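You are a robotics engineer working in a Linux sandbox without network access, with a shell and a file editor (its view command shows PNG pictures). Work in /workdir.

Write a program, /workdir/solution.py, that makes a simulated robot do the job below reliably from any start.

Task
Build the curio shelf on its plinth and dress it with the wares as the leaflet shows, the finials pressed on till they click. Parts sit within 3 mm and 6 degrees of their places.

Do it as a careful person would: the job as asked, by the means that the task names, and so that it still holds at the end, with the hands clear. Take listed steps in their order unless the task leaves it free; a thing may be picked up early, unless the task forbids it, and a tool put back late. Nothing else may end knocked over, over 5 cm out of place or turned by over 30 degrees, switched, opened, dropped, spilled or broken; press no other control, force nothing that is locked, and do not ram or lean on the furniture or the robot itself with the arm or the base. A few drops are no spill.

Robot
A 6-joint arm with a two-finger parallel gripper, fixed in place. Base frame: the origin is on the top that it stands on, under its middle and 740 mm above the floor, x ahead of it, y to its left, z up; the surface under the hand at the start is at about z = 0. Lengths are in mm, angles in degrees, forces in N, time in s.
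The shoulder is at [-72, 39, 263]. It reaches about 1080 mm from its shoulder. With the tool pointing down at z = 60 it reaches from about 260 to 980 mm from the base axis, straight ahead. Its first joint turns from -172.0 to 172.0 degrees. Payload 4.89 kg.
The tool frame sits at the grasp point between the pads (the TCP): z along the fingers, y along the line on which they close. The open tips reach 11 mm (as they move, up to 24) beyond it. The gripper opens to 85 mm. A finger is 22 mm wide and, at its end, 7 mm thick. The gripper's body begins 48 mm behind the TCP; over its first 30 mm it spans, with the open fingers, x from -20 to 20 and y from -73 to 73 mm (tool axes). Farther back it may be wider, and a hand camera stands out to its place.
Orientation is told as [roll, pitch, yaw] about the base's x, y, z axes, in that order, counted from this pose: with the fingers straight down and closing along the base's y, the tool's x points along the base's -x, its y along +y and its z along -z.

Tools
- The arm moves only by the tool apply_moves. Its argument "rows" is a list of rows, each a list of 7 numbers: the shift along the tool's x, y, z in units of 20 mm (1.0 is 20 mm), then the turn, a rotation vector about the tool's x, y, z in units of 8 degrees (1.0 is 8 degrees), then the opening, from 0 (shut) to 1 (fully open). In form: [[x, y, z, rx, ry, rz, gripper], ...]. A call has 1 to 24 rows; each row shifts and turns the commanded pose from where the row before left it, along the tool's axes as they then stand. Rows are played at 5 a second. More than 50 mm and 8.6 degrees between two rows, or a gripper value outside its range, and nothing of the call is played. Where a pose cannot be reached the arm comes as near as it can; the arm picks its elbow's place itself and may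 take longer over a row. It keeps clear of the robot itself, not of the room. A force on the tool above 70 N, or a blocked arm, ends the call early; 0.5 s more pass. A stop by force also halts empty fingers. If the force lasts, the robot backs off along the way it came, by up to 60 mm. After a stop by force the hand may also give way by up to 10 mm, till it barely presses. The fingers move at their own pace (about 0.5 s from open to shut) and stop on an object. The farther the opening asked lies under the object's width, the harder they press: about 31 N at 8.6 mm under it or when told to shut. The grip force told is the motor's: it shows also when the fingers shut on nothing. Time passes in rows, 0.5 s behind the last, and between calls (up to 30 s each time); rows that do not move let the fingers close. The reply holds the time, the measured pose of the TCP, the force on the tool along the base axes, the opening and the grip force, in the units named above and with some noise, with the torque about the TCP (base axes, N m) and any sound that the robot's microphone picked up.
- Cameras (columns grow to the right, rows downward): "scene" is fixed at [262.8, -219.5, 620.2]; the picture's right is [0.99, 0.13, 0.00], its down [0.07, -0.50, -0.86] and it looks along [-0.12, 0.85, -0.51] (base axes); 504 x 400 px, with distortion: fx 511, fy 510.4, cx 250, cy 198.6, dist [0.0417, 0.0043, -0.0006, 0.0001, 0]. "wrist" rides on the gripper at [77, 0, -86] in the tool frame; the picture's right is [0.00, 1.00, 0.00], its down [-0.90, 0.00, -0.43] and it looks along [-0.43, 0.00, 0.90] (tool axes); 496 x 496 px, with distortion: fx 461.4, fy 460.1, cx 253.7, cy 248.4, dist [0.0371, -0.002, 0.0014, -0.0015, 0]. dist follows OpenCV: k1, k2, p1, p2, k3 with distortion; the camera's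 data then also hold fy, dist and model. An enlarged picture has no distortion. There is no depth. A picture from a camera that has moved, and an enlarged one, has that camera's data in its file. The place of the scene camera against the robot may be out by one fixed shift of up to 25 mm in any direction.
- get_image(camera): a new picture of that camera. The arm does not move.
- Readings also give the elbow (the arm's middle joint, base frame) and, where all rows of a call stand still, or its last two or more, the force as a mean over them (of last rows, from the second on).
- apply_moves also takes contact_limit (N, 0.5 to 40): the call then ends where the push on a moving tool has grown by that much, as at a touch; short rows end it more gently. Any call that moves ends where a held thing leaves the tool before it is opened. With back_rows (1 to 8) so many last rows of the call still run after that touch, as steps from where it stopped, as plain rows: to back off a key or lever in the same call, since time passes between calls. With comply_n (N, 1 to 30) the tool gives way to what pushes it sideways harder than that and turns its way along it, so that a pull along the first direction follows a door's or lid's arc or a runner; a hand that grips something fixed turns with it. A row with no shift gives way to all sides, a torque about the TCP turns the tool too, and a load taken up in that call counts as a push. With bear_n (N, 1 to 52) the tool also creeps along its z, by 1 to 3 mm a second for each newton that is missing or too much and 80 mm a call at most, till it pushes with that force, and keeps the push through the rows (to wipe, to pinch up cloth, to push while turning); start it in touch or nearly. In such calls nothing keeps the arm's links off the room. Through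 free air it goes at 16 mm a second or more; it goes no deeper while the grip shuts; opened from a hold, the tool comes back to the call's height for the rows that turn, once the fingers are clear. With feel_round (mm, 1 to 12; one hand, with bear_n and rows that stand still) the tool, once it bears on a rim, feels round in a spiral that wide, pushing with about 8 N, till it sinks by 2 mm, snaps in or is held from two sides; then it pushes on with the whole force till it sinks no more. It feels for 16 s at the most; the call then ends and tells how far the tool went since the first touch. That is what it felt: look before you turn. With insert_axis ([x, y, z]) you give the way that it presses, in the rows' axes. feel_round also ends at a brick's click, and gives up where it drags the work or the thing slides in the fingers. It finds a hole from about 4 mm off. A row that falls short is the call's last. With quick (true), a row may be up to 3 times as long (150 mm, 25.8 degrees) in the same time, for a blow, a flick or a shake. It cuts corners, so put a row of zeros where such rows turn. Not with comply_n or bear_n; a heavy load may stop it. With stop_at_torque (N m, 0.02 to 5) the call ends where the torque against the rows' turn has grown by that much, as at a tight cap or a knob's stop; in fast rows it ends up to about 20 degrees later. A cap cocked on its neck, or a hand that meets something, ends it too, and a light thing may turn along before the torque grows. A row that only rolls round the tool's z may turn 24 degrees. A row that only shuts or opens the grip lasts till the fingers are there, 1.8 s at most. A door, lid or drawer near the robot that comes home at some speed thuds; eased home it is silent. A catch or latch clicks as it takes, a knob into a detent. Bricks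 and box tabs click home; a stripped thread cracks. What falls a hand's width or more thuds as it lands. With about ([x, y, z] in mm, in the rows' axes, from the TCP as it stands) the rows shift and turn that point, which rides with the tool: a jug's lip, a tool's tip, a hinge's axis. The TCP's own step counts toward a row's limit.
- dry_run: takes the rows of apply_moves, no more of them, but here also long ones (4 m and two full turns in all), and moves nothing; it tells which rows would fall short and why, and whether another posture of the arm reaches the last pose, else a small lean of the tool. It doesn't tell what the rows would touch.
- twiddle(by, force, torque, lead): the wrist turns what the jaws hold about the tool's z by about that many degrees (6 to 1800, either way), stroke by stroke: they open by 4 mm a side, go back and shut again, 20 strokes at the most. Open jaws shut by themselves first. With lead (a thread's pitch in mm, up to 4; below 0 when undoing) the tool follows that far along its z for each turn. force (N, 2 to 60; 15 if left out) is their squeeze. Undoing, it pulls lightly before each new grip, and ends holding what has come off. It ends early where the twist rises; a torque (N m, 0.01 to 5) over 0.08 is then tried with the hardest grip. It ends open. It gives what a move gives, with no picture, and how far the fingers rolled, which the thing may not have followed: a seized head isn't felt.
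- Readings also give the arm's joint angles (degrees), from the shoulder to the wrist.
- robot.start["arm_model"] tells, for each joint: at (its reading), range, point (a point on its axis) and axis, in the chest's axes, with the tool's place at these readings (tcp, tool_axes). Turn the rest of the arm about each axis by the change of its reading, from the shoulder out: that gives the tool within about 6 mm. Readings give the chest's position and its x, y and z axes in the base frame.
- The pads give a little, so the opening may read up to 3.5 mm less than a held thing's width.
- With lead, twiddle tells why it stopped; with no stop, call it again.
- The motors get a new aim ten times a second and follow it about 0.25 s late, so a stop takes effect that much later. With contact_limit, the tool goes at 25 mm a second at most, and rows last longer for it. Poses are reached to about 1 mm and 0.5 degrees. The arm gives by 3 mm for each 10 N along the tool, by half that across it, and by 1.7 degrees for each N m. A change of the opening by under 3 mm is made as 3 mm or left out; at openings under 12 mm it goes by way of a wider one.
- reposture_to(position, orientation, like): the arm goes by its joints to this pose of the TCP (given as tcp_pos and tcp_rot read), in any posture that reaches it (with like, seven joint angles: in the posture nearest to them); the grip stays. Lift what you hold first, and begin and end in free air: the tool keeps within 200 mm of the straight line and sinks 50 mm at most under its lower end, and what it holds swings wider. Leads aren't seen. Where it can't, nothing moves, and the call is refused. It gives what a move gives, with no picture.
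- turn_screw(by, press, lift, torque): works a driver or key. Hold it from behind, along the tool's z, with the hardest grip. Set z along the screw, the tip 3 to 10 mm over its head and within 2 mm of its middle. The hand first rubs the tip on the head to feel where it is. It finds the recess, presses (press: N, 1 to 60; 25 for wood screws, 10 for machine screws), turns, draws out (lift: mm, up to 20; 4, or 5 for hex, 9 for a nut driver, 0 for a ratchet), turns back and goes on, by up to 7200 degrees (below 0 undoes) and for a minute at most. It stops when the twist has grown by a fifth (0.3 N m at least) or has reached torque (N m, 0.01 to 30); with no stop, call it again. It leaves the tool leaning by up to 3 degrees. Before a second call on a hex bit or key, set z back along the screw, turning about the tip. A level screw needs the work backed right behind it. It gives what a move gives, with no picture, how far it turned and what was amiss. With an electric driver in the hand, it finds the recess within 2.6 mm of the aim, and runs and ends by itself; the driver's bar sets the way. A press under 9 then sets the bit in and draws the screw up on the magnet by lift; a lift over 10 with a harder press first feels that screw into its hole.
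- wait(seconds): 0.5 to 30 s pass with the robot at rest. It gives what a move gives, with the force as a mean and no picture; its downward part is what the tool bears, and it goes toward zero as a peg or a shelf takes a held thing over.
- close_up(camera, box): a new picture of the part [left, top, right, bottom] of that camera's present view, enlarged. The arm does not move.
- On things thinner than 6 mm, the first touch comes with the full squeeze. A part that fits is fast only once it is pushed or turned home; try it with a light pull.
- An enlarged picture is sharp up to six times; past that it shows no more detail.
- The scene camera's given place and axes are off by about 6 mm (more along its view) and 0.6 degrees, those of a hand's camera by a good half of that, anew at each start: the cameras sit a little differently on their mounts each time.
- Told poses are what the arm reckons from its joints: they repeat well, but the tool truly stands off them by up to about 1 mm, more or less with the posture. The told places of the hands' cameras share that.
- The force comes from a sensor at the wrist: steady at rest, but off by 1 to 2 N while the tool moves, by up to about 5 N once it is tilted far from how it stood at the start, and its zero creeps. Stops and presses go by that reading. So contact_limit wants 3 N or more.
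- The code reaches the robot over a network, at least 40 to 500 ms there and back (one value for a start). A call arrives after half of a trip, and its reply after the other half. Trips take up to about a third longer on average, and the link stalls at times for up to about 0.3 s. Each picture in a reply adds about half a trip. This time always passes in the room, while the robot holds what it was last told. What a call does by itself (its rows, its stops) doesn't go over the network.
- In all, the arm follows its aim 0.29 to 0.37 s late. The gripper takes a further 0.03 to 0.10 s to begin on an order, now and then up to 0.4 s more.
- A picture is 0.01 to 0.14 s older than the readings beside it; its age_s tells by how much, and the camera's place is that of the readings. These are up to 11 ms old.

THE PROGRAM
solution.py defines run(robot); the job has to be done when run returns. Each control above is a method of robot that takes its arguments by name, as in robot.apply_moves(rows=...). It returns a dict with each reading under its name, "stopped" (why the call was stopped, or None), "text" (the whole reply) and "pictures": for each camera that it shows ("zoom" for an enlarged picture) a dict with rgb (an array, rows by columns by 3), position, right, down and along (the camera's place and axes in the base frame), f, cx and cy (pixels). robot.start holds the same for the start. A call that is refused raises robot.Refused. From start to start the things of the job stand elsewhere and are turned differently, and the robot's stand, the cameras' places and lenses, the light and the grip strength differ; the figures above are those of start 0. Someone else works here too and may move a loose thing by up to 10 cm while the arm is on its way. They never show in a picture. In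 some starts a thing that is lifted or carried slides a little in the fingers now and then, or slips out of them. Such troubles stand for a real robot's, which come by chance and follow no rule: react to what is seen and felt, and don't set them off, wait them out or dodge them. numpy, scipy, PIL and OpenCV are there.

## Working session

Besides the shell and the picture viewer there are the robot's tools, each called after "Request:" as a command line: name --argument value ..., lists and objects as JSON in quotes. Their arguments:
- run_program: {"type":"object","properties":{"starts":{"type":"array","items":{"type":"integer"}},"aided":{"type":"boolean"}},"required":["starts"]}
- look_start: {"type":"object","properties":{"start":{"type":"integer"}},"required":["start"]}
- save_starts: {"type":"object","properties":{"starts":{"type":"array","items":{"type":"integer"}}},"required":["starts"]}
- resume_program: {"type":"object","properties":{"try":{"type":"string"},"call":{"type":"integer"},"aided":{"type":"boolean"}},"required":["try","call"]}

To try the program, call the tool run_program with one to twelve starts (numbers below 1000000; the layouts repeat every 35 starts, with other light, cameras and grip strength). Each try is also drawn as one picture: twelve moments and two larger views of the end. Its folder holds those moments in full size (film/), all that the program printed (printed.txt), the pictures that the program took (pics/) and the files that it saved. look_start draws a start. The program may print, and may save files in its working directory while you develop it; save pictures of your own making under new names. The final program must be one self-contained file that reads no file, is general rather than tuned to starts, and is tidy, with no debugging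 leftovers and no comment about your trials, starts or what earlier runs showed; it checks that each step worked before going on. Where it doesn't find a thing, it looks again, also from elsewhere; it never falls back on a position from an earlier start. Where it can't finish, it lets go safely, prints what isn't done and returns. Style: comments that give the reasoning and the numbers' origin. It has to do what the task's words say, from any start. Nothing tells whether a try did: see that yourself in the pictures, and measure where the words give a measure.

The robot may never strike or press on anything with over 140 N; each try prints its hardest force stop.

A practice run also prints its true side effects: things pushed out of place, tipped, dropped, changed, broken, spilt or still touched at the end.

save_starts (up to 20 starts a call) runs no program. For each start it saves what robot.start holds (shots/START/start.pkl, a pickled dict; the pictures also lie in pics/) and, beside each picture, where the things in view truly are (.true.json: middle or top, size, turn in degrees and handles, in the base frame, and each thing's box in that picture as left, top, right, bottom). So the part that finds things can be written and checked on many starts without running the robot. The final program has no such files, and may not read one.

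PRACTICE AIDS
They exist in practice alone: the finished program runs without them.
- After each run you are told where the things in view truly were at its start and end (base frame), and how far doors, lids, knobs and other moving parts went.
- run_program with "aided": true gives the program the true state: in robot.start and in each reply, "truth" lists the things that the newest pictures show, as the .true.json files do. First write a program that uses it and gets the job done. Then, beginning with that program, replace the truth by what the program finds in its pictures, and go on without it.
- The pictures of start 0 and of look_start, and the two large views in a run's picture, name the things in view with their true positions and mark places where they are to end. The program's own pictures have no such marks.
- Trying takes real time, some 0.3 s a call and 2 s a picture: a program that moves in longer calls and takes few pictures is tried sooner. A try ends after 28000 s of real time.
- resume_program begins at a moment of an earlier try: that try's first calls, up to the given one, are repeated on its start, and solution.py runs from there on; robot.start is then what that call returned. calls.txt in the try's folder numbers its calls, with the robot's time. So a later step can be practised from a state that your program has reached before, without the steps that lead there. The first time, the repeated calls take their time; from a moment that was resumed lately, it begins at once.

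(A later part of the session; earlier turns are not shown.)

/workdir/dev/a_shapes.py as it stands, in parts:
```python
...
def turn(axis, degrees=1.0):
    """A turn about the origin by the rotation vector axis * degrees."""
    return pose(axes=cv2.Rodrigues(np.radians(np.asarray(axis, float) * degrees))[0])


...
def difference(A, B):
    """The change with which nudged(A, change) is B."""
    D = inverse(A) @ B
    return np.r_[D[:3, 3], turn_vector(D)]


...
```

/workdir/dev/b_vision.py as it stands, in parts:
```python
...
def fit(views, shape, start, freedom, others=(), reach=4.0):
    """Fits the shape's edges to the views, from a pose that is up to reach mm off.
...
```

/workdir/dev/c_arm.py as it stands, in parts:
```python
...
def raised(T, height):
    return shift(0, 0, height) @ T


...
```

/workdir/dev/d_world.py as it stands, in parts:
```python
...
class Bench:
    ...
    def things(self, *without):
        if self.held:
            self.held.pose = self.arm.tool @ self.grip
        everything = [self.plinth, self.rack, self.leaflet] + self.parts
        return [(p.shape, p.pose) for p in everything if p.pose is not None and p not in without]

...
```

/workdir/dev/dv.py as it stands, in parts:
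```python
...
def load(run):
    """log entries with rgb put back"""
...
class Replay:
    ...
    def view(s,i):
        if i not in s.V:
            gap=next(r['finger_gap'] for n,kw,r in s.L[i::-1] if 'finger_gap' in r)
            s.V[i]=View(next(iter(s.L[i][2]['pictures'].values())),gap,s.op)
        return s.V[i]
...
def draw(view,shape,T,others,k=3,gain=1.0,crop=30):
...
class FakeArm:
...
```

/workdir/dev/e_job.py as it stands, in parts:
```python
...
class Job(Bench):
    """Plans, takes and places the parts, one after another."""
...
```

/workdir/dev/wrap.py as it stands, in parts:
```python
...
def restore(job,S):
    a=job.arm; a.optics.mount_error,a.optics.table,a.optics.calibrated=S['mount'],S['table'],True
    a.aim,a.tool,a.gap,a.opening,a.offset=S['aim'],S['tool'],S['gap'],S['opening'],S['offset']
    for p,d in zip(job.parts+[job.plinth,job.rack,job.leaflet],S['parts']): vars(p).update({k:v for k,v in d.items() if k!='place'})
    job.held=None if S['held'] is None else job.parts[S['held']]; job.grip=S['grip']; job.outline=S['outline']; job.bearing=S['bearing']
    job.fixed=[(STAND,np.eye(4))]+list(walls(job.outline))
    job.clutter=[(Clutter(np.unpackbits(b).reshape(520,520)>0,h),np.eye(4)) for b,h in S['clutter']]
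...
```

Request:
run_program --starts '[25,26,28,29,30,31,32,33,34]' --aided true

```text
start 25: the program ran to its end; ended at 1742 s after 883 calls; force stops 0; side effects: none; picture: runs/041_start25/film.png
truly, at the start (base frame, mm): shelf plinth middle [546.0, -152.0, 11.0], turned -43.0 degrees; medium upright middle [374.0, 107.0, 48.0], turned -30.0 degrees; medium upright middle [429.0, 75.0, 48.0], turned -30.0 degrees; tallest upright middle [318.0, 139.0, 73.0], turned -30.0 degrees; short upright middle [457.0, 59.0, 38.0], turned -30.0 degrees; tall upright middle [346.0, 123.0, 63.0], turned -30.0 degrees; short upright middle [402.0, 91.0, 38.0], turned -30.0 degrees; long shelf board middle [784.0, -306.0, 5.0], turned -68.0 degrees; short shelf board middle [948.0, -187.0, 5.0], turned -121.0 degrees; top shelf board middle [637.0, -23.0, 9.0], turned -43.0 degrees; show cup middle [417.0, -238.0, 14.0], turned -168.0 degrees; show cup middle [287.0, -126.0, 14.0], turned -127.0 degrees; show cup middle [544.0, 281.0, 14.0], turned -151.0 degrees; bud vase middle [234.0, -45.0, 40.0], turned -56.0 degrees; show teapot middle [533.0, -442.0, 25.0], turned 56.0 degrees; show teapot lid middle [715.0, -189.0, 14.0], turned -25.0 degrees
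truly, at the end (base frame, mm): shelf plinth middle [546.0, -152.0, 11.0], turned -43.0 degrees; medium upright middle [459.0, -71.0, 52.0], turned 137.0 degrees; medium upright middle [546.0, -153.0, 52.0], turned -43.0 degrees; tallest upright middle [634.0, -235.0, 77.0], turned -43.0 degrees; short upright middle [583.0, -188.0, 162.0], turned -43.0 degrees; tall upright middle [479.0, -90.0, 137.0], turned -43.0 degrees; short upright middle [563.0, -169.0, 112.0], turned -43.0 degrees; long shelf board middle [511.0, -120.0, 87.0], turned -43.0 degrees; short shelf board middle [599.0, -203.0, 137.0], turned -43.0 degrees; top shelf board middle [531.0, -139.0, 191.0], turned -43.0 degrees; show cup middle [502.0, -112.0, 33.0], turned -156.0 degrees; show cup middle [515.0, -124.0, 103.0], turned -89.0 degrees; show cup middle [609.0, -213.0, 153.0], turned 125.0 degrees; bud vase middle [591.0, -196.0, 59.0], turned 88.0 degrees; show teapot middle [526.0, -135.0, 214.0], turned -44.0 degrees; show teapot lid middle [531.0, -141.0, 243.0], turned -38.0 degrees
Trying again: the vase doesn't seem to sit well.
Trying again: the long board needs a closer look.
Trying again: the short board needs a closer look.
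Trying again: the top board needs a closer look.
The shelf is built and dressed.
calls 884 real 1754 cpu 799

start 26: the program ran to its end; ended at 1295 s after 786 calls; force stops 0; side effects: none; picture: runs/041_start26/film.png
truly, at the start (base frame, mm): shelf plinth middle [603.0, -237.0, 11.0], turned -44.0 degrees; medium upright middle [460.0, 54.0, 48.0], turned -38.0 degrees; medium upright middle [510.0, 14.0, 48.0], turned -38.0 degrees; tallest upright middle [410.0, 93.0, 73.0], turned -38.0 degrees; short upright middle [535.0, -6.0, 38.0], turned -38.0 degrees; tall upright middle [435.0, 74.0, 63.0], turned -38.0 degrees; short upright middle [485.0, 34.0, 38.0], turned -38.0 degrees; long shelf board middle [875.0, -319.0, 5.0], turned -43.0 degrees; short shelf board middle [801.0, -554.0, 5.0], turned -57.0 degrees; top shelf board middle [704.0, -143.0, 9.0], turned -35.0 degrees; show cup middle [369.0, -268.0, 14.0], turned -160.0 degrees; show cup middle [447.0, -324.0, 14.0], turned 112.0 degrees; show cup middle [639.0, 168.0, 14.0], turned 43.0 degrees; bud vase middle [383.0, -151.0, 40.0], turned 30.0 degrees; show teapot middle [621.0, -601.0, 25.0], turned 179.0 degrees; show teapot lid middle [812.0, -439.0, 14.0], turned -147.0 degrees
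truly, at the end (base frame, mm): shelf plinth middle [603.0, -237.0, 11.0], turned -44.0 degrees; medium upright middle [517.0, -153.0, 52.0], turned 136.0 degrees; medium upright middle [603.0, -237.0, 52.0], turned -45.0 degrees; tallest upright middle [689.0, -321.0, 77.0], turned -44.0 degrees; short upright middle [640.0, -274.0, 162.0], turned -44.0 degrees; tall upright middle [538.0, -172.0, 137.0], turned -45.0 degrees; short upright middle [620.0, -254.0, 112.0], turned -44.0 degrees; long shelf board middle [569.0, -204.0, 87.0], turned -45.0 degrees; short shelf board middle [655.0, -288.0, 137.0], turned -44.0 degrees; top shelf board middle [589.0, -223.0, 191.0], turned -45.0 degrees; show cup middle [571.0, -207.0, 103.0], turned -73.0 degrees; show cup middle [665.0, -300.0, 153.0], turned 19.0 degrees; bud vase middle [648.0, -280.0, 59.0], turned 46.0 degrees; show teapot middle [584.0, -218.0, 214.0], turned -45.0 degrees; show teapot lid middle [590.0, -225.0, 243.0], turned -133.0 degrees; brass finial middle [653.0, -286.0, 204.0], turned 171.0 degrees
Trying again: the top board needs a closer look.
Trying again: the left finial isn't where it was.
The shelf is built and dressed.
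calls 787 real 1015 cpu 220

start 28: the program ran to its end; ended at 1376 s after 905 calls; force stops 0; side effects: none; picture: runs/041_start28/film.png
truly, at the start (base frame, mm): shelf plinth middle [245.0, 592.0, 11.0], turned 42.0 degrees; medium upright middle [-64.0, 506.0, 48.0], turned 38.0 degrees; medium upright middle [-13.0, 545.0, 48.0], turned 38.0 degrees; tallest upright middle [-114.0, 467.0, 73.0], turned 38.0 degrees; short upright middle [13.0, 565.0, 38.0], turned 38.0 degrees; tall upright middle [-89.0, 487.0, 63.0], turned 38.0 degrees; short upright middle [-38.0, 526.0, 38.0], turned 38.0 degrees; long shelf board middle [392.0, 830.0, 5.0], turned 21.0 degrees; short shelf board middle [279.0, 976.0, 5.0], turned 135.0 degrees; top shelf board middle [120.0, 698.0, 9.0], turned 45.0 degrees; show cup middle [228.0, 303.0, 14.0], turned 55.0 degrees; show cup middle [296.0, 373.0, 14.0], turned 148.0 degrees; show cup middle [118.0, 385.0, 14.0], turned -137.0 degrees; show teapot middle [530.0, 597.0, 25.0], turned 144.0 degrees; show teapot lid middle [363.0, 517.0, 14.0], turned 170.0 degrees; brass finial middle [461.0, 699.0, 8.0], turned -88.0 degrees
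truly, at the end (base frame, mm): shelf plinth middle [245.0, 592.0, 11.0], turned 42.0 degrees; medium upright middle [155.0, 513.0, 52.0], turned -138.0 degrees; medium upright middle [245.0, 593.0, 52.0], turned 42.0 degrees; tallest upright middle [335.0, 672.0, 77.0], turned 42.0 degrees; short upright middle [283.0, 627.0, 162.0], turned 41.0 degrees; tall upright middle [176.0, 531.0, 137.0], turned 42.0 degrees; short upright middle [263.0, 608.0, 112.0], turned 42.0 degrees; long shelf board middle [209.0, 561.0, 87.0], turned 41.0 degrees; short shelf board middle [299.0, 640.0, 137.0], turned 42.0 degrees; top shelf board middle [229.0, 579.0, 191.0], turned 42.0 degrees; show cup middle [212.0, 563.0, 103.0], turned -32.0 degrees; show cup middle [310.0, 651.0, 153.0], turned -136.0 degrees; bud vase middle [292.0, 635.0, 59.0], turned -36.0 degrees; show teapot middle [224.0, 574.0, 214.0], turned 41.0 degrees; show teapot lid middle [229.0, 579.0, 243.0], turned -178.0 degrees; brass finial middle [297.0, 639.0, 204.0], turned 35.0 degrees
The shelf is built and dressed.
calls 906 real 944 cpu 149

start 29: the program ran to its end; ended at 1233 s after 770 calls; force stops 0; side effects: none; picture: runs/041_start29/film.png
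truly, at the start (base frame, mm): shelf plinth middle [284.0, -546.0, 11.0], turned -90.0 degrees; medium upright middle [329.0, -231.0, 48.0], turned -88.0 degrees; medium upright middle [331.0, -295.0, 48.0], turned -88.0 degrees; tallest upright middle [327.0, -167.0, 73.0], turned -88.0 degrees; short upright middle [332.0, -327.0, 38.0], turned -88.0 degrees; tall upright middle [328.0, -199.0, 63.0], turned -88.0 degrees; short upright middle [330.0, -263.0, 38.0], turned -88.0 degrees; long shelf board middle [370.0, -775.0, 5.0], turned -90.0 degrees; short shelf board middle [450.0, -750.0, 5.0], turned -90.0 degrees; top shelf board middle [429.0, -492.0, 9.0], turned -98.0 degrees; show cup middle [172.0, -526.0, 14.0], turned 49.0 degrees; show cup middle [67.0, -371.0, 14.0], turned -96.0 degrees; show cup middle [149.0, -361.0, 14.0], turned 36.0 degrees; bud vase middle [419.0, -287.0, 40.0], turned -119.0 degrees; show teapot middle [229.0, -888.0, 25.0], turned -171.0 degrees; show teapot lid middle [424.0, -907.0, 14.0], turned -118.0 degrees
truly, at the end (base frame, mm): shelf plinth middle [284.0, -546.0, 11.0], turned -90.0 degrees; medium upright middle [284.0, -427.0, 52.0], turned 90.0 degrees; medium upright middle [284.0, -547.0, 52.0], turned -90.0 degrees; tallest upright middle [284.0, -666.0, 77.0], turned -90.0 degrees; short upright middle [284.0, -598.0, 162.0], turned -90.0 degrees; tall upright middle [284.0, -455.0, 137.0], turned -90.0 degrees; short upright middle [284.0, -570.0, 112.0], turned -90.0 degrees; long shelf board middle [284.0, -499.0, 87.0], turned -90.0 degrees; short shelf board middle [284.0, -619.0, 137.0], turned -90.0 degrees; top shelf board middle [284.0, -527.0, 191.0], turned -90.0 degrees; show cup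 middle [284.0, -487.0, 33.0], turned 67.0 degrees; show cup middle [284.0, -503.0, 103.0], turned -106.0 degrees; show cup middle [284.0, -634.0, 153.0], turned -154.0 degrees; bud vase middle [285.0, -610.0, 59.0], turned -149.0 degrees; show teapot middle [284.0, -520.0, 214.0], turned -91.0 degrees; show teapot lid middle [284.0, -527.0, 243.0], turned -161.0 degrees
Trying again: the red cup isn't where it was.
The shelf is built and dressed.
calls 771 real 905 cpu 160

start 30: the program ran to its end; ended at 1229 s after 756 calls; force stops 0; side effects: none; picture: runs/041_start30/film.png
truly, at the start (base frame, mm): shelf plinth middle [547.0, -182.0, 11.0], turned -44.0 degrees; long shelf board middle [785.0, -266.0, 5.0], turned -46.0 degrees; short shelf board middle [794.0, -165.0, 5.0], turned -47.0 degrees; top shelf board middle [608.0, -47.0, 9.0], turned -45.0 degrees; show cup middle [393.0, -184.0, 14.0], turned 105.0 degrees; show cup middle [330.0, -22.0, 14.0], turned 24.0 degrees; show cup middle [480.0, -277.0, 14.0], turned 12.0 degrees; bud vase middle [305.0, -128.0, 40.0], turned 47.0 degrees; show teapot middle [594.0, -455.0, 25.0], turned 18.0 degrees; show teapot lid middle [551.0, -330.0, 14.0], turned 86.0 degrees; brass finial middle [691.0, -382.0, 8.0], turned 39.0 degrees; brass finial middle [703.0, -308.0, 8.0], turned -126.0 degrees; curio shelf leaflet middle [752.0, 73.0, 135.0], turned -45.0 degrees
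truly, at the end (base frame, mm): shelf plinth middle [547.0, -182.0, 11.0], turned -44.0 degrees; medium upright middle [461.0, -99.0, 52.0], turned 136.0 degrees; medium upright middle [548.0, -182.0, 52.0], turned -44.0 degrees; tallest upright middle [634.0, -265.0, 77.0], turned -44.0 degrees; short upright middle [585.0, -217.0, 162.0], turned -44.0 degrees; tall upright middle [481.0, -118.0, 137.0], turned -44.0 degrees; short upright middle [565.0, -198.0, 112.0], turned -43.0 degrees; long shelf board middle [513.0, -149.0, 87.0], turned -44.0 degrees; short shelf board middle [600.0, -232.0, 137.0], turned -44.0 degrees; top shelf board middle [533.0, -168.0, 191.0], turned -44.0 degrees; show cup middle [505.0, -141.0, 33.0], turned 133.0 degrees; show cup middle [516.0, -152.0, 103.0], turned 39.0 degrees; show cup middle [611.0, -242.0, 153.0], turned -9.0 degrees; bud vase middle [594.0, -225.0, 59.0], turned 160.0 degrees; show teapot middle [529.0, -163.0, 214.0], turned -45.0 degrees; show teapot lid middle [534.0, -167.0, 243.0], turned 54.0 degrees
Trying again: the fingers didn't close on the red cup as they should.
Trying again: the long board slipped out of the fingers.
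The shelf is built and dressed.
calls 757 real 918 cpu 159

start 31: the program ran to its end; ended at 1358 s after 774 calls; force stops 0; side effects: none; picture: runs/041_start31/film.png
truly, at the start (base frame, mm): shelf plinth middle [499.0, -104.0, 11.0], turned 130.0 degrees; medium upright middle [468.0, 115.0, 48.0], turned -43.0 degrees; medium upright middle [515.0, 72.0, 48.0], turned -43.0 degrees; tallest upright middle [421.0, 159.0, 73.0], turned -43.0 degrees; short upright middle [539.0, 50.0, 38.0], turned -43.0 degrees; tall upright middle [444.0, 137.0, 63.0], turned -43.0 degrees; short upright middle [491.0, 94.0, 38.0], turned -43.0 degrees; long shelf board middle [778.0, -264.0, 5.0], turned -49.0 degrees; short shelf board middle [813.0, -177.0, 5.0], turned -45.0 degrees; top shelf board middle [627.0, -80.0, 9.0], turned -47.0 degrees; show cup middle [349.0, -123.0, 14.0], turned 134.0 degrees; show cup middle [515.0, 226.0, 14.0], turned -83.0 degrees; show cup middle [394.0, -211.0, 14.0], turned 149.0 degrees; bud vase middle [227.0, -121.0, 40.0], turned 5.0 degrees; show teapot middle [763.0, -434.0, 25.0], turned -51.0 degrees; show teapot lid middle [525.0, -366.0, 14.0], turned 63.0 degrees
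truly, at the end (base frame, mm): shelf plinth middle [499.0, -104.0, 11.0], turned 130.0 degrees; medium upright middle [577.0, -196.0, 52.0], turned 130.0 degrees; medium upright middle [500.0, -104.0, 52.0], turned -50.0 degrees; tallest upright middle [422.0, -13.0, 77.0], turned -49.0 degrees; short upright middle [467.0, -65.0, 162.0], turned -49.0 degrees; tall upright middle [560.0, -174.0, 137.0], turned -50.0 degrees; short upright middle [485.0, -86.0, 112.0], turned -50.0 degrees; long shelf board middle [531.0, -141.0, 87.0], turned 130.0 degrees; short shelf board middle [453.0, -49.0, 137.0], turned 131.0 degrees; top shelf board middle [513.0, -120.0, 191.0], turned -49.0 degrees; show cup middle [528.0, -138.0, 103.0], turned -132.0 degrees; bud vase middle [459.0, -57.0, 59.0], turned -6.0 degrees; show teapot middle [517.0, -124.0, 214.0], turned 131.0 degrees; show teapot lid middle [513.0, -120.0, 243.0], turned 66.0 degrees; brass finial middle [572.0, -188.0, 204.0], turned 127.0 degrees; brass finial middle [455.0, -52.0, 204.0], turned -130.0 degrees
Trying again: the shelf isn't where it was.
The shelf is built and dressed.
calls 775 real 955 cpu 166

start 32: the program ran to its end; ended at 659 s after 439 calls; force stops 0; side effects: none; picture: runs/041_start32/film.png
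truly, at the start (base frame, mm): shelf plinth middle [122.0, -517.0, 11.0], turned 11.0 degrees; medium upright middle [362.0, -314.0, 48.0], turned -85.0 degrees; medium upright middle [368.0, -378.0, 48.0], turned -85.0 degrees; tallest upright middle [357.0, -251.0, 73.0], turned -85.0 degrees; short upright middle [371.0, -410.0, 38.0], turned -85.0 degrees; tall upright middle [360.0, -282.0, 63.0], turned -85.0 degrees; short upright middle [365.0, -346.0, 38.0], turned -85.0 degrees; long shelf board middle [130.0, -777.0, 5.0], turned 4.0 degrees; short shelf board middle [371.0, -803.0, 5.0], turned -92.0 degrees; top shelf board middle [420.0, -598.0, 9.0], turned -95.0 degrees; show cup middle [44.0, -374.0, 14.0], turned -165.0 degrees; show cup middle [231.0, -328.0, 14.0], turned 93.0 degrees; show cup middle [322.0, -498.0, 14.0], turned 97.0 degrees; bud vase middle [172.0, -249.0, 40.0], turned 20.0 degrees; show teapot middle [270.0, -913.0, 25.0], turned -130.0 degrees; show teapot lid middle [304.0, -691.0, 14.0], turned -25.0 degrees
truly, at the end (base frame, mm): shelf plinth middle [122.0, -517.0, 11.0], turned 11.0 degrees; medium upright middle [3.0, -540.0, 52.0], turned 11.0 degrees; medium upright middle [123.0, -517.0, 52.0], turned -169.0 degrees; tallest upright middle [240.0, -494.0, 77.0], turned -169.0 degrees; short upright middle [371.0, -410.0, 38.0], turned -85.0 degrees; tall upright middle [360.0, -282.0, 63.0], turned -85.0 degrees; short upright middle [365.0, -346.0, 38.0], turned -85.0 degrees; long shelf board middle [76.0, -526.0, 91.0], turned 11.0 degrees; short shelf board middle [371.0, -803.0, 5.0], turned -92.0 degrees; top shelf board middle [420.0, -598.0, 9.0], turned -95.0 degrees; show cup middle [64.0, -529.0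, 33.0], turned -114.0 degrees; show cup middle [231.0, -328.0, 14.0], turned 93.0 degrees; show cup middle [322.0, -498.0, 14.0], turned 97.0 degrees; bud vase middle [183.0, -507.0, 59.0], turned -29.0 degrees; show teapot lid middle [304.0, -691.0, 14.0], turned -25.0 degrees; upright holder middle [364.0, -330.0, 9.0], turned -85.0 degrees
Trying again: the long board slipped out of the fingers.
be, T)] | File "solution.py", line 1479, in <genexpr> | likely = (T for T in candidates(views, probe, rest, self.point(600), 750, yaws, others) | File "solution.py", line 776, in candidates | own, table, seen = sum(np.array([v.level(m, z, corner, cell, cells) for m in three]) | TypeError: cannot unpack non-iterable int object | 
calls 440 real 519 cpu 123

start 33: the program ran to its end; ended at 1274 s after 757 calls; force stops 0; side effects: none; picture: runs/041_start33/film.png
truly, at the start (base frame, mm): shelf plinth middle [488.0, -120.0, 11.0], turned -35.0 degrees; medium upright middle [414.0, 144.0, 48.0], turned -54.0 degrees; medium upright middle [452.0, 93.0, 48.0], turned -54.0 degrees; tallest upright middle [376.0, 196.0, 73.0], turned -54.0 degrees; short upright middle [471.0, 67.0, 38.0], turned -54.0 degrees; tall upright middle [395.0, 170.0, 63.0], turned -54.0 degrees; short upright middle [433.0, 119.0, 38.0], turned -54.0 degrees; long shelf board middle [776.0, -312.0, 5.0], turned -13.0 degrees; short shelf board middle [813.0, -177.0, 5.0], turned -45.0 degrees; top shelf board middle [621.0, -40.0, 9.0], turned -41.0 degrees; show cup middle [306.0, -182.0, 14.0], turned -112.0 degrees; show cup middle [224.0, -61.0, 14.0], turned 10.0 degrees; show cup middle [417.0, -321.0, 14.0], turned -77.0 degrees; bud vase middle [467.0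, 225.0, 40.0], turned -38.0 degrees; show teapot middle [548.0, -495.0, 25.0], turned 144.0 degrees; show teapot lid middle [422.0, -222.0, 14.0], turned 117.0 degrees
truly, at the end (base frame, mm): shelf plinth middle [488.0, -120.0, 11.0], turned -35.0 degrees; medium upright middle [390.0, -52.0, 52.0], turned 146.0 degrees; medium upright middle [489.0, -120.0, 52.0], turned -34.0 degrees; tallest upright middle [587.0, -188.0, 77.0], turned -35.0 degrees; short upright middle [532.0, -149.0, 162.0], turned -34.0 degrees; tall upright middle [413.0, -69.0, 137.0], turned -34.0 degrees; short upright middle [508.0, -134.0, 112.0], turned -34.0 degrees; long shelf board middle [449.0, -93.0, 87.0], turned -34.0 degrees; short shelf board middle [549.0, -161.0, 137.0], turned -35.0 degrees; top shelf board middle [472.0, -109.0, 191.0], turned -34.0 degrees; show cup middle [440.0, -86.0, 33.0], turned -67.0 degrees; show cup middle [454.0, -96.0, 103.0], turned -45.0 degrees; show cup middle [562.0, -170.0, 153.0], turned -95.0 degrees; bud vase middle [541.0, -156.0, 59.0], turned -68.0 degrees; show teapot middle [468.0, -105.0, 214.0], turned -34.0 degrees; show teapot lid middle [473.0, -109.0, 243.0], turned 137.0 degrees
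Trying again: the white cup doesn't seem to sit well.
The shelf is built and dressed.
calls 758 real 946 cpu 165

start 34: the program ran to its end; ended at 1180 s after 765 calls; force stops 0; side effects: none; picture: runs/041_start34/film.png
truly, at the start (base frame, mm): shelf plinth middle [269.0, -557.0, 11.0], turned -86.0 degrees; medium upright middle [411.0, -278.0, 48.0], turned -79.0 degrees; medium upright middle [423.0, -341.0, 48.0], turned -79.0 degrees; tallest upright middle [399.0, -215.0, 73.0], turned -79.0 degrees; short upright middle [430.0, -373.0, 38.0], turned -79.0 degrees; tall upright middle [405.0, -247.0, 63.0], turned -79.0 degrees; short upright middle [417.0, -310.0, 38.0], turned -79.0 degrees; long shelf board middle [370.0, -775.0, 5.0], turned -92.0 degrees; short shelf board middle [450.0, -750.0, 5.0], turned -90.0 degrees; top shelf board middle [391.0, -527.0, 9.0], turned -85.0 degrees; show cup middle [221.0, -339.0, 14.0], turned -133.0 degrees; show cup middle [316.0, -250.0, 14.0], turned -98.0 degrees; show cup middle [208.0, -246.0, 14.0], turned -163.0 degrees; bud vase middle [87.0, -473.0, 40.0], turned 174.0 degrees; show teapot middle [180.0, -789.0, 25.0], turned 104.0 degrees; show teapot lid middle [297.0, -843.0, 14.0], turned -112.0 degrees
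truly, at the end (base frame, mm): shelf plinth middle [269.0, -557.0, 11.0], turned -86.0 degrees; medium upright middle [260.0, -438.0, 52.0], turned 94.0 degrees; medium upright middle [269.0, -558.0, 52.0], turned -86.0 degrees; tallest upright middle [277.0, -677.0, 77.0], turned -86.0 degrees; short upright middle [272.0, -609.0, 162.0], turned -86.0 degrees; tall upright middle [262.0, -465.0, 137.0], turned -86.0 degrees; short upright middle [270.0, -581.0, 112.0], turned -86.0 degrees; long shelf board middle [265.0, -510.0, 87.0], turned -86.0 degrees; short shelf board middle [273.0, -630.0, 137.0], turned -86.0 degrees; top shelf board middle [267.0, -537.0, 191.0], turned -86.0 degrees; show cup middle [264.0, -498.0, 33.0], turned -121.0 degrees; show cup middle [265.0, -513.0, 103.0], turned 34.0 degrees; show cup middle [275.0, -645.0, 153.0], turned -147.0 degrees; bud vase middle [273.0, -621.0, 59.0], turned -153.0 degrees; show teapot middle [266.0, -530.0, 214.0], turned -87.0 degrees; show teapot lid middle [267.0, -535.0, 243.0], turned -104.0 degrees
The shelf is built and dressed.
calls 766 real 955 cpu 194
```

```bash
cd /workdir/dev; ls ../runs/041_start32 | head -20; grep -n -B12 -A45 "DROP" ../runs/041_start32/trace.txt | cut -c1-190
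```

```text
calls.txt
film
film.png
fits.pkl
log.pkl
pics
printed.txt
snaps.pkl
solution.py
trace.txt
118-[221]  refit right finial [ 0.04 -0.13 -0.25  0.18  0.   -0.  ] 0.77 0.96941215 103.12
119-[221]  refit teapot [-1.14  0.68  0.02 -0.02 -0.03  0.47] 0.87 0.95949787 99.35
120-[221]  refit lid [ 0.32  0.48 -0.01  0.    0.01 -0.01] 0.80 0.9958991 107.59
121-[221] == long board put_home [ 130.3  -777.7     0.24] [  75.07 -527.22   82.4 ] [-0. 90. 81.] [-0. 90. 66.]
122-[224]  refit long board [-0.35  0.07 -0.18  0.01 -0.04 -0.08] 1.00 0.9507042 762.67
123-[227]  refit long board [-0.13 -0.2   0.14  0.04  0.07 -0.  ] 0.99 0.9399225 548.04
124-[227]  at grip [ 0.03  0.21  0.22  0.04 -0.07 -0.2 ]
125-[228]  gap 58.00 58 [-0.36 -0.14  1.93]
126-[230]  held [ 0.22 -0.42 -0.07  0.04 -0.05  0.05] 1.00 0.9369469 490.00
127-[233]  held [-0.02  0.01 -0.08  0.    0.03  0.04] 1.00 0.93703514 490.17
128-[233]  shelf [ 0.24  0.79 -0.07  0.    0.   -0.14] 0.90 1.0 255.30
129-[234] stop stopped in row 5: the held thing left the tool; the commanded pose is now the measured one [  76.09 -526.15  131.67] [ 0.   0.3 -1. ] 15.60
130:[235] DROP long board stopped in row 5: the held thing left the tool; the commanded pose is now the measured one 0.00 [  76.1  -526.21  111.14]
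131-[235] TROUBLE the long board slipped out of the fingers
132-[248] near long board [  76.09 -526.2   116.14] 4
133-[248]   anyhow [  75.61 -526.9    86.49] [-0.12 -0.02  0.99] 0.74 0.99841005 3000.14 0.05 -4.12
134-[248]   anyhow [  89.39 -491.38   61.69] [-0.08  0.99  0.09] 0.26 0.93719834 1870.72 0.01 -4.11
135-[248]   anyhow [  75.09 -490.43   55.26] [ 0.13  0.99 -0.07] 0.35 0.96084744 2105.10 0.01 -7.65
136-[248]   anyhow [  77.55 -498.     52.13] [ 0.14 -0.99 -0.05] 0.33 0.99176234 1638.63 0.10 -9.73
137-[248]   anyhow [  82.33 -550.4    81.06] [-0.38 -0.9  -0.21] 0.28 0.99377626 2080.91 0.02 -3.83
138-[248]   anyhow [  83.66 -524.13   26.89] [-0.08  0.02 -1.  ] 0.37 0.9991778 2253.86 0.41 -10.28
139-[248]   anyhow [  86.74 -558.8    59.54] [0.11 0.97 0.23] 0.33 0.9762643 2278.94 0.00 -3.72
140-[248]   anyhow [  80.76 -552.84   62.63] [-0.01  0.98 -0.22] 0.31 0.95966285 1756.81 0.11 -6.52
141-[248]   anyhow [  87.6  -492.59   57.91] [0.13 0.96 0.24] 0.41 0.984882 2241.65 0.02 -4.95
142-[248]   anyhow [  73.66 -499.98   56.08] [ 0.13 -0.99 -0.04] 0.33 0.9900134 1683.28 0.05 -6.18
143-[260] close long board [  75.61 -526.9    86.49] 4
144-[260]   anyhow [  75.41 -529.32   78.14] [ 0.25  0.01 -0.97] 0.36 1.0 3019.22 0.05 -4.21
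145-[260]   anyhow [  75.01 -529.     80.53] [-0.2   0.01  0.98] 0.40 0.99818385 3314.32 0.05 -4.40
146-[260]   anyhow [  73.33 -528.66   73.28] [ 0.31  0.04 -0.95] 0.31 0.99920166 3026.78 0.08 -4.88
147-[260]   anyhow [  74.04 -530.17   74.89] [0.28 0.02 0.96] 0.31 0.9985525 3293.00 0.05 -4.67
148-[260]   anyhow [  72.17 -523.52   76.66] [-0.28  0.   -0.96] 0.34 0.9990784 2974.28 0.05 -4.99
149-[260]   anyhow [  70.85 -529.39   66.63] [ 0.39 -0.01 -0.92] 0.33 0.99572027 2902.97 0.10 -4.55
150-[260]   anyhow [  76.23 -517.92   69.7 ] [ 0.07  0.58 -0.81] 0.30 0.99681926 2575.71 0.09 -4.57
151-[260]   anyhow [  54.99 -508.35   93.9 ] [ 0.6  -0.74 -0.31] 0.14 0.97500503 1941.21 0.01 -3.65
152-[260]   anyhow [  71.16 -500.98   88.11] [-0.47 -0.81  0.36] 0.16 0.97996217 2255.92 0.00 -2.68
153-[260]   anyhow [  76.25 -502.69   94.71] [0.48 0.79 0.37] 0.15 0.99215657 2031.56 0.00 -3.12
154-[272] close long board [  87.6  -492.59   57.91] 4
155-[272]   anyhow [  70.74 -494.77   64.8 ] [ 0.11 -0.96 -0.27] 0.34 0.98760045 2188.91 0.00 -1.72
156-[272]   anyhow [  69.01 -494.72   66.3 ] [0.03 0.95 0.31] 0.31 0.9777067 2205.98 0.01 -2.36
157-[272]   anyhow [  69.29 -494.88   60.22] [0.04 0.97 0.22] 0.29 0.9813372 2547.53 0.01 -2.41
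158-[272]   anyhow [  73.39 -492.99   58.79] [ 0.15 -0.96 -0.24] 0.27 0.9858805 2168.74 0.01 -3.88
159-[272]   anyhow [  70.67 -493.2    63.19] [-0.22 -0.92  0.31] 0.21 0.9779779 2242.90 0.05 -3.05
160-[272]   anyhow [  77.44 -492.42   61.07] [ 0.17 -0.95 -0.27] 0.24 0.9892628 2249.17 0.02 -3.22
161-[272]   anyhow [  91.13 -500.43   89.78] [ 0.54 -0.76 -0.36] 0.15 0.9871414 1901.44 0.01 -3.92
162-[272]   anyhow [  94.93 -487.55   51.94] [0.18 0.96 0.21] 0.20 0.96625066 2498.24 0.00 -4.89
163-[272]   anyhow [  70.52 -510.12  116.03] [-0.78 -0.55 -0.3 ] 0.15 0.89979815 1574.05 0.00 -0.21
164-[272]   anyhow [  93.45 -491.26   58.79] [ 0.11 -0.97 -0.24] 0.30 0.9776885 2249.93 0.01 -3.69
165-[272]   check left medium upright 0.79 0.49 0.9982778 1154.98
166-[272] UPSET left medium upright
167-[272]   check middle medium upright 0.84 0.38 0.997046 1170.48
168-[272] UPSET middle medium upright
169-[272]   check tallest upright 0.24 0.85 0.9968086 1186.07
170-[272]   check red cup 2.32 0.22 0.024454026 1236.04
171-[272] UPSET red cup
172-[272]   check vase 1.70 0.75 0.8602825 614.71
173-[272]   check blue cup 1.21 0.87 0.89725727 432.66
174-[272]   check right finial 0.91 0.87 0.98951465 298.28
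175-[332] near long board [363.77 -77.23   5.03] 4
```

```bash
cd /workdir/dev; for s in 25 26 28 29 30 31 33 34; do echo == $s; grep -A17 "inspect" ../runs/041_start$s/trace.txt | awk '/check/{n=NF; printf "%s:%.1f/%.2f/%.2f/%d  ", substr($3,1,4), $(n-3),$(n-2),$(n-1),$n} /inspect/{printf "%s ",$0} END{print ""}'; grep press ../runs/041_start$s/trace.txt | tr '\n' ' '; echo; done
```

```text
== 25
[881] inspect 2 left:1.2/0.69/1.00/463  midd:1.4/0.90/1.00/305  tall:2.5/0.85/0.88/779  red:0.4/0.75/0.66/360  vase:1.0/0.61/0.74/287  long:2.1/0.78/1.00/1236  tall:2.3/0.86/0.92/773  whit:0.9/0.64/0.76/394  lowe:1.6/0.85/0.93/373  shor:2.1/0.79/0.97/825  uppe:0.9/0.80/0.98/106  blue:0.8/0.76/0.96/106  top:2.0/0.81/1.00/710  teap:2.5/0.73/1.00/276  lid:1.6/0.71/1.00/186  
[724]  press 0.30 14.60 1 [806]  press 0.30 16.50 1 
== 26
[784] inspect 2 left:1.4/0.87/1.00/435  midd:0.8/0.90/0.99/341  tall:1.9/0.91/0.90/795  red:3.5/0.76/0.68/425  vase:3.1/0.68/0.74/370  long:1.7/0.91/0.99/1312  tall:1.6/0.88/0.99/778  whit:3.2/0.68/0.77/433  lowe:1.4/0.87/1.00/345  shor:1.4/0.90/0.92/1024  uppe:1.1/0.88/0.98/115  blue:2.6/0.83/0.91/169  top:1.0/0.89/1.00/817  teap:0.6/0.87/1.00/257  lid:1.0/0.59/1.00/189  
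[650]  press 0.30 14.70 1 [715]  press 0.30 16.50 1 
== 28
[903] inspect 2 left:1.4/0.85/1.00/415  midd:1.2/0.93/1.00/433  tall:0.7/0.89/0.84/915  red:1.8/0.81/0.74/409  vase:3.2/0.77/0.75/353  long:1.9/0.88/1.00/1265  tall:2.5/0.82/0.99/761  whit:2.6/0.67/0.82/457  lowe:1.3/0.80/1.00/374  shor:1.2/0.88/0.92/966  uppe:1.4/0.94/0.00/31  blue:1.5/0.88/0.66/89  top:1.7/0.88/0.99/668  teap:0.9/0.80/0.99/255  lid:1.2/0.66/1.00/179  
[768]  press 0.30 14.80 1 [833]  press 0.30 16.30 1 
== 29
[768] inspect 2 left:1.3/0.91/0.95/488  midd:1.7/0.91/0.98/452  tall:2.6/0.86/0.86/784  red:1.0/0.89/0.67/337  vase:2.3/0.68/0.70/310  long:1.5/0.80/1.00/1199  tall:1.3/0.95/0.87/647  whit:1.8/0.72/0.70/383  lowe:1.5/0.86/0.93/413  shor:1.2/0.89/0.97/782  uppe:1.9/0.81/0.96/203  blue:1.0/0.85/0.93/179  top:1.4/0.83/0.99/780  teap:0.3/0.83/1.00/247  lid:1.1/0.72/1.00/191  
[608]  press 0.30 16.10 1 [695]  press 0.30 16.60 1 
== 30
[754] inspect 2 left:0.8/0.80/1.00/437  midd:0.9/0.92/1.00/337  tall:0.5/0.90/0.90/895  red:2.3/0.81/0.69/448  vase:3.0/0.73/0.73/369  long:1.1/0.89/1.00/1308  tall:0.4/0.88/0.99/768  whit:2.5/0.71/0.74/454  lowe:0.9/0.81/1.00/345  shor:0.7/0.87/0.94/1009  uppe:0.4/0.92/0.93/94  blue:1.3/0.83/0.87/160  top:0.3/0.86/1.00/788  teap:0.9/0.83/1.00/265  lid:0.9/0.89/1.00/126  
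[619]  press 0.30 15.80 1 [685]  press 0.30 17.30 1 
== 31
[772] inspect 2 left:1.3/0.86/0.96/414  midd:0.2/0.94/1.00/320  tall:0.9/0.91/0.98/867  red:1.7/0.78/0.63/341  vase:1.7/0.77/0.83/384  long:1.7/0.93/1.00/1074  tall:0.9/0.94/0.98/569  whit:1.4/0.74/0.78/407  lowe:0.8/0.87/1.00/274  shor:1.0/0.94/0.99/1008  uppe:0.7/0.86/0.95/183  blue:2.1/0.79/0.90/302  top:0.7/0.87/0.99/564  teap:0.8/0.76/1.00/282  lid:0.9/0.73/1.00/160  
[595]  press 0.30 15.40 1 [701]  press 0.30 14.60 1 
== 33
[755] inspect 2 left:0.3/0.84/1.00/438  midd:0.3/0.90/0.99/333  tall:1.6/0.92/0.90/895  red:1.7/0.75/0.70/477  vase:1.7/0.77/0.79/372  long:1.1/0.85/0.99/1284  tall:0.9/0.91/0.99/788  whit:1.4/0.71/0.80/452  lowe:1.1/0.81/0.99/370  shor:1.0/0.88/0.92/1021  uppe:1.6/0.86/0.99/163  blue:1.1/0.88/0.83/181  top:0.5/0.88/1.00/887  teap:1.7/0.85/1.00/250  lid:0.9/0.82/1.00/141  
[617]  press 0.30 16.00 1 [683]  press 0.30 17.70 1 
== 34
[763] inspect 2 left:2.6/0.94/0.95/355  midd:2.6/0.96/0.99/377  tall:1.8/0.92/0.90/677  red:3.4/0.65/0.68/376  vase:4.1/0.52/0.73/391  long:3.2/0.87/0.99/1219  tall:2.6/0.88/0.95/603  whit:3.8/0.75/0.77/421  lowe:2.1/0.91/1.00/272  shor:3.0/0.93/0.92/1016  uppe:1.3/0.88/0.99/116  blue:3.6/0.90/0.90/189  top:1.8/0.86/0.99/732  teap:2.1/0.90/1.00/263  lid:1.9/0.94/1.00/123  
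[603]  press 0.30 16.20 1 [693]  press 0.30 17.90 1 
```

```bash
cd /workdir/dev; cat > t49.py <<'EOF'
from dv import *
run='041_start32'; R=Replay(run); SS=pickle.load(open(R.d+'/snaps.pkl','rb'))
S=[S for S in SS if S['call']<=248][-1]; j=Job(FakeArm()); restore(j,S)
p=j.parts[5]; p.pose=None; j.held=None
ims=[]
for call in (248,260):
    V=[R.view(i) for i,(n,k,r) in enumerate(R.L) if n in('get_image','close_up') and i<=call and i>call-20][-4:]
    seat=j.seat(p)
    for tilt in (0,4,-4):
        f=fit(V,p.shape,raised(seat,4*abs(tilt)/4)@turn(Y,tilt),(5,5,5,10,10,10),j.things(),4); print(call,tilt,difference(seat,f.pose),f[1:])
        if tilt==0 or f.support>b.support: b=f
    ims.append(np.hstack([cv2.resize(draw(v,p.shape,b.pose,j.things()),(400,400)) for v in V]))
cv2.imwrite('../v/a.png',np.vstack(ims))
EOF
OMP_NUM_THREADS=1 python3 t49.py; grep -n "TROUBLE" ../runs/041_start{25,26,30,31,33}/trace.txt | cut -c1-150
```

```text
248 0 [ 0.64 -0.83  2.83 -0.55  3.76 -0.13] (np.float64(0.9089110333864064), np.float32(0.9975137), np.float64(3264.5408024442504))
248 4 [ 0.63 -0.84  2.87 -0.51  3.78 -0.12] (np.float64(0.915092743695904), np.float32(0.9978051), np.float64(3263.848322436842))
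248 -4 [ 0.64 -0.84  2.85 -0.54  3.76 -0.13] (np.float64(0.9075069499888484), np.float32(0.99763197), np.float64(3268.7078832386132))
260 0 [ 0.55 -0.71  3.51 -0.65  3.87 -0.2 ] (np.float64(0.9587819442535968), np.float32(0.9995784), np.float64(3550.8723414447186))
260 4 [ 0.54 -0.82  3.74 -0.53  4.05 -0.09] (np.float64(0.9604456648085148), np.float32(0.9991044), np.float64(3566.832088456572))
260 -4 [ 0.83 -0.9   3.77 -0.68  1.6   0.46] (np.float64(0.6738981658175948), np.float32(0.9950699), np.float64(3639.4190900665003))
../runs/041_start25/trace.txt:159:[264] TROUBLE the vase doesn't seem to sit well
../runs/041_start25/trace.txt:205:[317] TROUBLE the long board needs a closer look
../runs/041_start25/trace.txt:328:[473] TROUBLE the short board needs a closer look
../runs/041_start25/trace.txt:434:[600] TROUBLE the top board needs a closer look
../runs/041_start26/trace.txt:304:[461] TROUBLE the top board needs a closer look
../runs/041_start26/trace.txt:364:[545] TROUBLE the left finial isn't where it was
../runs/041_start30/trace.txt:80:[182] TROUBLE the fingers didn't close on the red cup as they should
../runs/041_start30/trace.txt:147:[280] TROUBLE the long board slipped out of the fingers
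../runs/041_start31/trace.txt:133:[259] TROUBLE the shelf isn't where it was
../runs/041_start33/trace.txt:192:[348] TROUBLE the white cup doesn't seem to sit well
```

View /workdir/v/a.png

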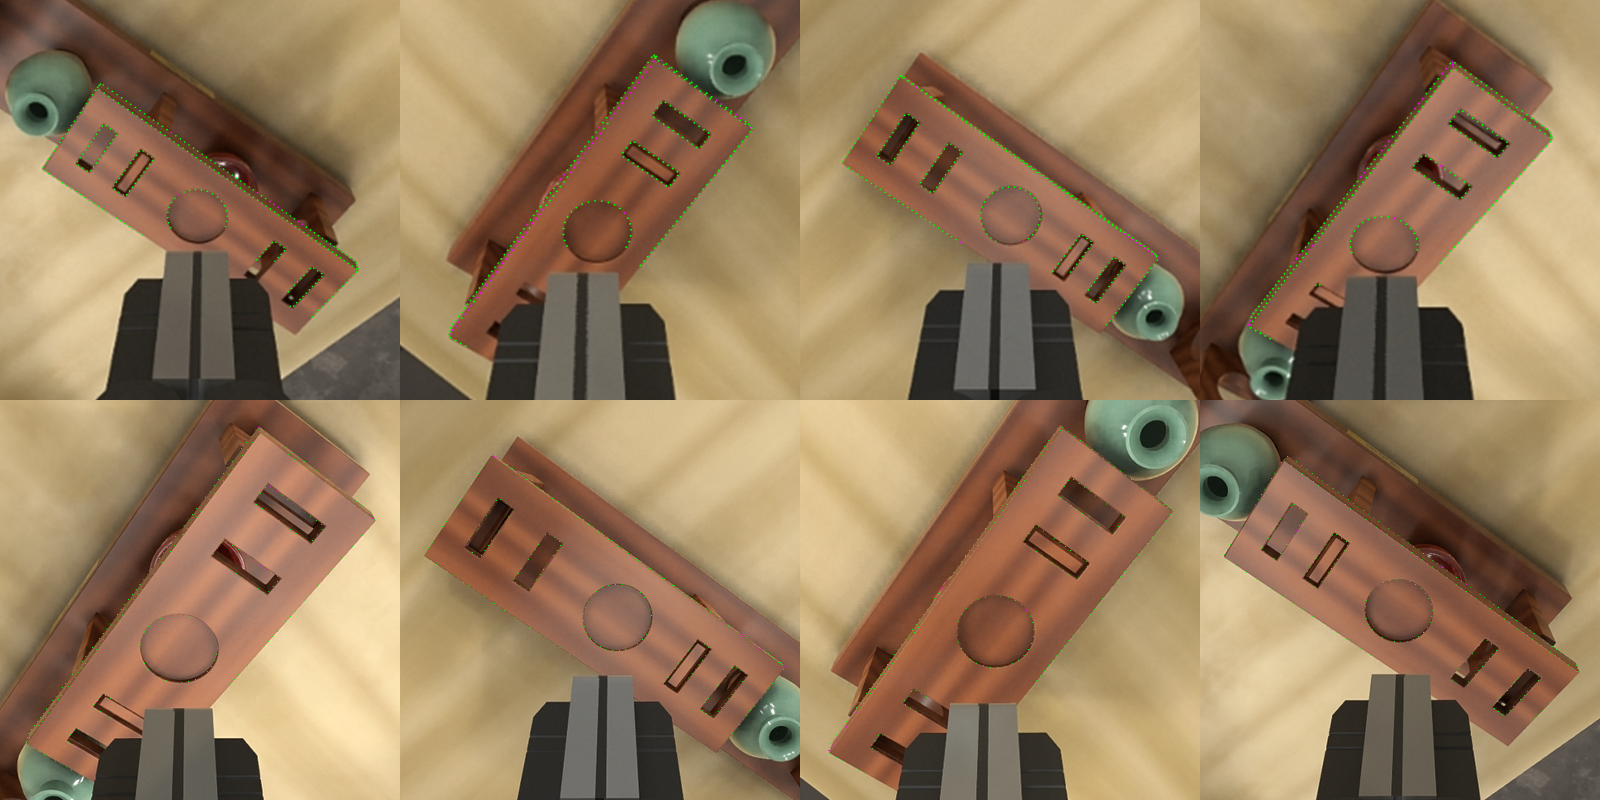

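```bash
cd /workdir/dev; p(){ grep -B$3 -A$4 "$2" ../runs/$1/trace.txt | cut -c1-170; echo; }; p 041_start25 "TROUBLE the vase" 4 0; p 041_start33 "TROUBLE the white" 4 0; p 041_start31 "TROUBLE the shelf" 5 12; p 041_start30 "TROUBLE the fingers" 6 8; grep -h FOUND ../runs/041_start{25,33}/trace.txt; grep "==\|TROUBLE" ../runs/041_start25/trace.txt | cut -c1-150 | sed -n 5,30p;  grep "==\|TROUBLE" ../runs/041_start26/trace.txt | cut -c1-150 | sed -n 12,18p
```

```text
[259]   feel 1.02 [ 0.59 -0.56 -0.84] [-0.37 -0.24 -0.6 ]
[261]  down -1.38 [-0.63 -0.5   1.23 -0.06 -0.15  0.23] [-0.21  0.49 -0.65] 7
[264]  shelf [-0.41  0.29  0.6   0.01 -0.01  0.12] 0.82 0.97690773 934.62
[264]  placed [-1.49 -1.73  0.16  0.03 -0.17  0.  ] 0.84 0.99628985 222.93
[264] TROUBLE the vase doesn't seem to sit well

[345]  down -1.31 [-1.26  0.42  0.66 -0.09 -0.17  0.03] [ 0.18 -0.16 -0.24] 7
[348]  shelf [ 0.08 -0.19 -0.17  0.04 -0.   -0.01] 0.94 0.97058904 1166.60
[348]  bearer [ 0.19  0.05  0.06 -0.   -0.01 -0.24] 0.97 0.999054 408.06
[348]  placed [ 1.89  0.78  0.45  0.04  0.32 -0.  ] 0.96 1.0 279.05
[348] TROUBLE the white cup doesn't seem to sit well

[243]  shelf [ 0.  0.  0.  0. -0. -0.] 0.00 0.00 0.00
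[243]  miss [-0.37  0.39 -0.02  0.12 -0.08 -0.14]
[256]   feel -0.50 [ 0.48 -0.47  0.5 ] [-0.06 -0.56 -2.26]
[256]  down -0.50 [ 0.48 -0.47  0.5   0.25 -0.12  0.14] [-0.39 -0.43  2.26] 12
[259]  shelf [-0.14  0.44  0.03 -0.    0.   -0.09] 0.98 0.0 208.34
[259] TROUBLE the shelf isn't where it was
[260] == long board put_home [ 529.07 -140.34   82.05] [ 529.78 -140.31   82.55] [ 0. 90. 17.] [ 0. 90. 17.]
[263]  refit long board [ 0.13 -0.14  0.7  -0.03 -0.21 -0.06] 0.97 1.0 768.14
[266]  refit long board [-0.06  0.09 -0.82 -0.01  0.24  0.04] 0.97 1.0 556.47
[266]  at grip [-0.64  0.14 -1.33 -0.32  0.23 -0.02]
[267]  gap 57.90 58 [-0.19  0.26  0.37]
[269]  held [ 0.16 -0.51  0.19 -0.09 -0.05 -0.05] 0.95 1.0 500.08
[272]  held [ 0.11  0.02  0.16  0.06 -0.11 -0.03] 0.97 0.94051504 499.81
[272]  shelf [ 0.25 -0.04 -0.08 -0.    0.   -0.04] 0.85 1.0 254.16
[274]  held [-0.1  -0.02 -0.15  0.01  0.1   0.03] 0.96 1.0 500.04
[274]  shelf [ 0.  0.  0. -0.  0.  0.] 0.00 0.00 0.00
[274]  miss [ 0.73 -0.26 16.44  0.27  0.16  0.26]
[276]  held [ 0.01  0.01  0.01  0.01  0.   -0.  ] 0.94 1.0 500.05

[174]  refit lid [-0.12  0.2  -0.03 -0.   -0.   -0.02] 0.85 1.0 150.11
[174] == red cup put_home [ 393.31 -182.64   -0.2 ] [ 504.1  -139.1    19.27] [-0. 90.  1.] [-0. 90. -0.]
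[177]  refit red cup [ 0.56 -0.23  0.05 -0.01  0.06  0.02] 0.96 0.95756876 308.57
[180]  refit red cup [ 0.  0.  0. -0.  0.  0.] 0.00 0.0 308.15
[180]  at grip [-0.29 -0.18  1.11 -0.15  0.07  0.17]
[181]  gap 0.00 48 [0.34 0.11 0.44]
[182] TROUBLE the fingers didn't close on the red cup as they should
[186]  refit red cup [ 0.  0.  0. -0.  0.  0.] 0.00 0.0 321.99
[189]  refit vase [-0.22  0.09 -0.03  0.01 -0.01 -0.01] 0.77 0.99651825 224.62
[189]  refit white cup [-0.1   0.02 -0.01  0.01 -0.02  0.  ] 0.95 1.0 330.81
[189]  refit blue cup [ 0.02 -0.01 -0.07  0.    0.   -0.  ] 0.84 0.9000797 299.92
[189]  refit lid [-0.13  0.07 -0.02 -0.   -0.   -0.02] 0.89 1.0 150.06
[201] near red cup [ 393.88 -182.88   13.85] 4
[201]   anyhow [ 338.62 -244.29   12.7 ] [-0.01  0.01  1.  ] 0.80 0.8940657 1268.96 0.00 -1.49
[201]   anyhow [545.47  -3.12  21.48] [0.87 0.49 0.04] 0.31 0.016749915 196.67 0.14 -4.97

[289] FOUND vase [ 590.13 -195.76   58.89] [-0.05 -0.05  1.  ] 0.63
[342] FOUND long board [ 785.44 -306.45    5.  ] [-0.  0.  1.] 0.78
[498] FOUND short board [ 949.33 -187.87    5.96] [ 0.   -0.02  1.  ] 0.79
[625] FOUND top board [637.7 -23.8   9. ] [-0.  0.  1.] 0.79
[373] FOUND white cup [455.54 -96.06 103.19] [0. 0. 1.] 0.96
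[233] == vase put_home [235.54 -44.35  -0.09] [ 593.71 -196.33   17.45] [ 35.  99. -12.] [ -33.  105. -158.]
[264] TROUBLE the vase doesn't seem to sit well
[289] == vase put_home [ 589.3  -198.71   18.5 ] [ 591.79 -194.72   17.28] [ -1.  94. -12.] [ 0. 90. -1.]
[317] TROUBLE the long board needs a closer look
[342] == long board put_home [ 785.44 -306.45    0.  ] [ 513.53 -120.51   80.3 ] [-0. 90. 35.] [ 0. 90. 12.]
[379] == tall upright put_home [347.6  121.79  17.95] [481.41 -90.53  90.58] [ 0. 90. 27.] [-0. 90. 13.]
[412] == white cup put_home [ 288.9  -126.61   -0.29] [ 515.96 -123.68   88.09] [12. 92. -8.] [ 11.  93. -16.]
[436] == lower short upright put_home [403.16  90.01  17.95] [ 566.19 -169.49   90.5 ] [ 0. 90. 22.] [-0. 90. 10.]
[473] TROUBLE the short board needs a closer look
[498] == short board put_home [ 949.22 -187.83    0.96] [ 601.5  -203.86  129.95] [-0. 78. 97.] [12. 88.  8.]
[535] == upper short upright put_home [458.71  58.24  17.94] [ 585.52 -189.19  140.45] [ 0. 90. 19.] [-0. 90.  9.]
[570] == blue cup put_home [544.58 279.88  -0.49] [ 611.62 -214.11  137.5 ] [  0.  90. -14.] [-0. 90. 19.]
[600] TROUBLE the top board needs a closer look
[625] == top board put_home [637.7 -23.8   0. ] [ 532.58 -140.74  180.28] [ 0. 90. 28.] [ 0. 90. 11.]
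[665] == left finial put_aside [ 617.93 -337.28    7.41] [ 387.94 -246.08    0.  ] [-17.  58. -61.] [54. 88.  2.]
[684] == left finial put_home [ 388.84 -250.36   -0.1 ] [467.78 -79.19 190.87] [-0. 90. -6.] [ 0. 90.  3.]
[728] == right finial put_aside [ 511.12 -354.56    7.31] [ 409.58 -297.67    7.5 ] [ -0.  90. -96.] [ 0. 90.  3.]
[747] == right finial put_aside [ 408.78 -298.54    7.37] [ 415.33 -307.63    0.  ] [52. 88.  2.] [ -8.  53. -78.]
[766] == right finial put_home [ 415.22 -308.01    0.07] [ 599.41 -201.91  189.33] [ 0. 90. -8.] [ 0. 90. -1.]
[810] == teapot put_home [ 537.2  -438.53   -1.18] [ 534.22 -140.84  187.83] [   0.   90. -112.] [ 0. 90. 11.]
[842] == lid put_home [ 716.69 -190.38    0.04] [ 532.68 -140.35  228.37] [ 0. 90. -7.] [-0. 90.  1.]
[432] == blue cup put_home [636.81 168.9    0.06] [ 664.42 -297.64  139.46] [-0. 90. 14.] [ 0. 90. -4.]
[461] TROUBLE the top board needs a closer look
[486] == top board put_home [ 703.02 -141.44    0.  ] [ 586.77 -222.41  182.13] [ 0. 90. 11.] [ 0. 90.  8.]
[523] == left finial put_aside [ 535.55 -340.76    7.22] [ 428.87 -349.69    7.5 ] [  0.  90. -18.] [  0.  90. -60.]
[542] == left finial put_aside [ 428.31 -348.04    7.51] [ 417.37 -349.69    0.  ] [ -8.  55. -76.] [54. 90.  0.]
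[545] TROUBLE the left finial isn't where it was
[570] == left finial put_aside [ 396.54 -422.94    7.53] [ 410.87 -407.64    7.47] [ -0.  90. -14.] [ 0. 90. 33.]
```

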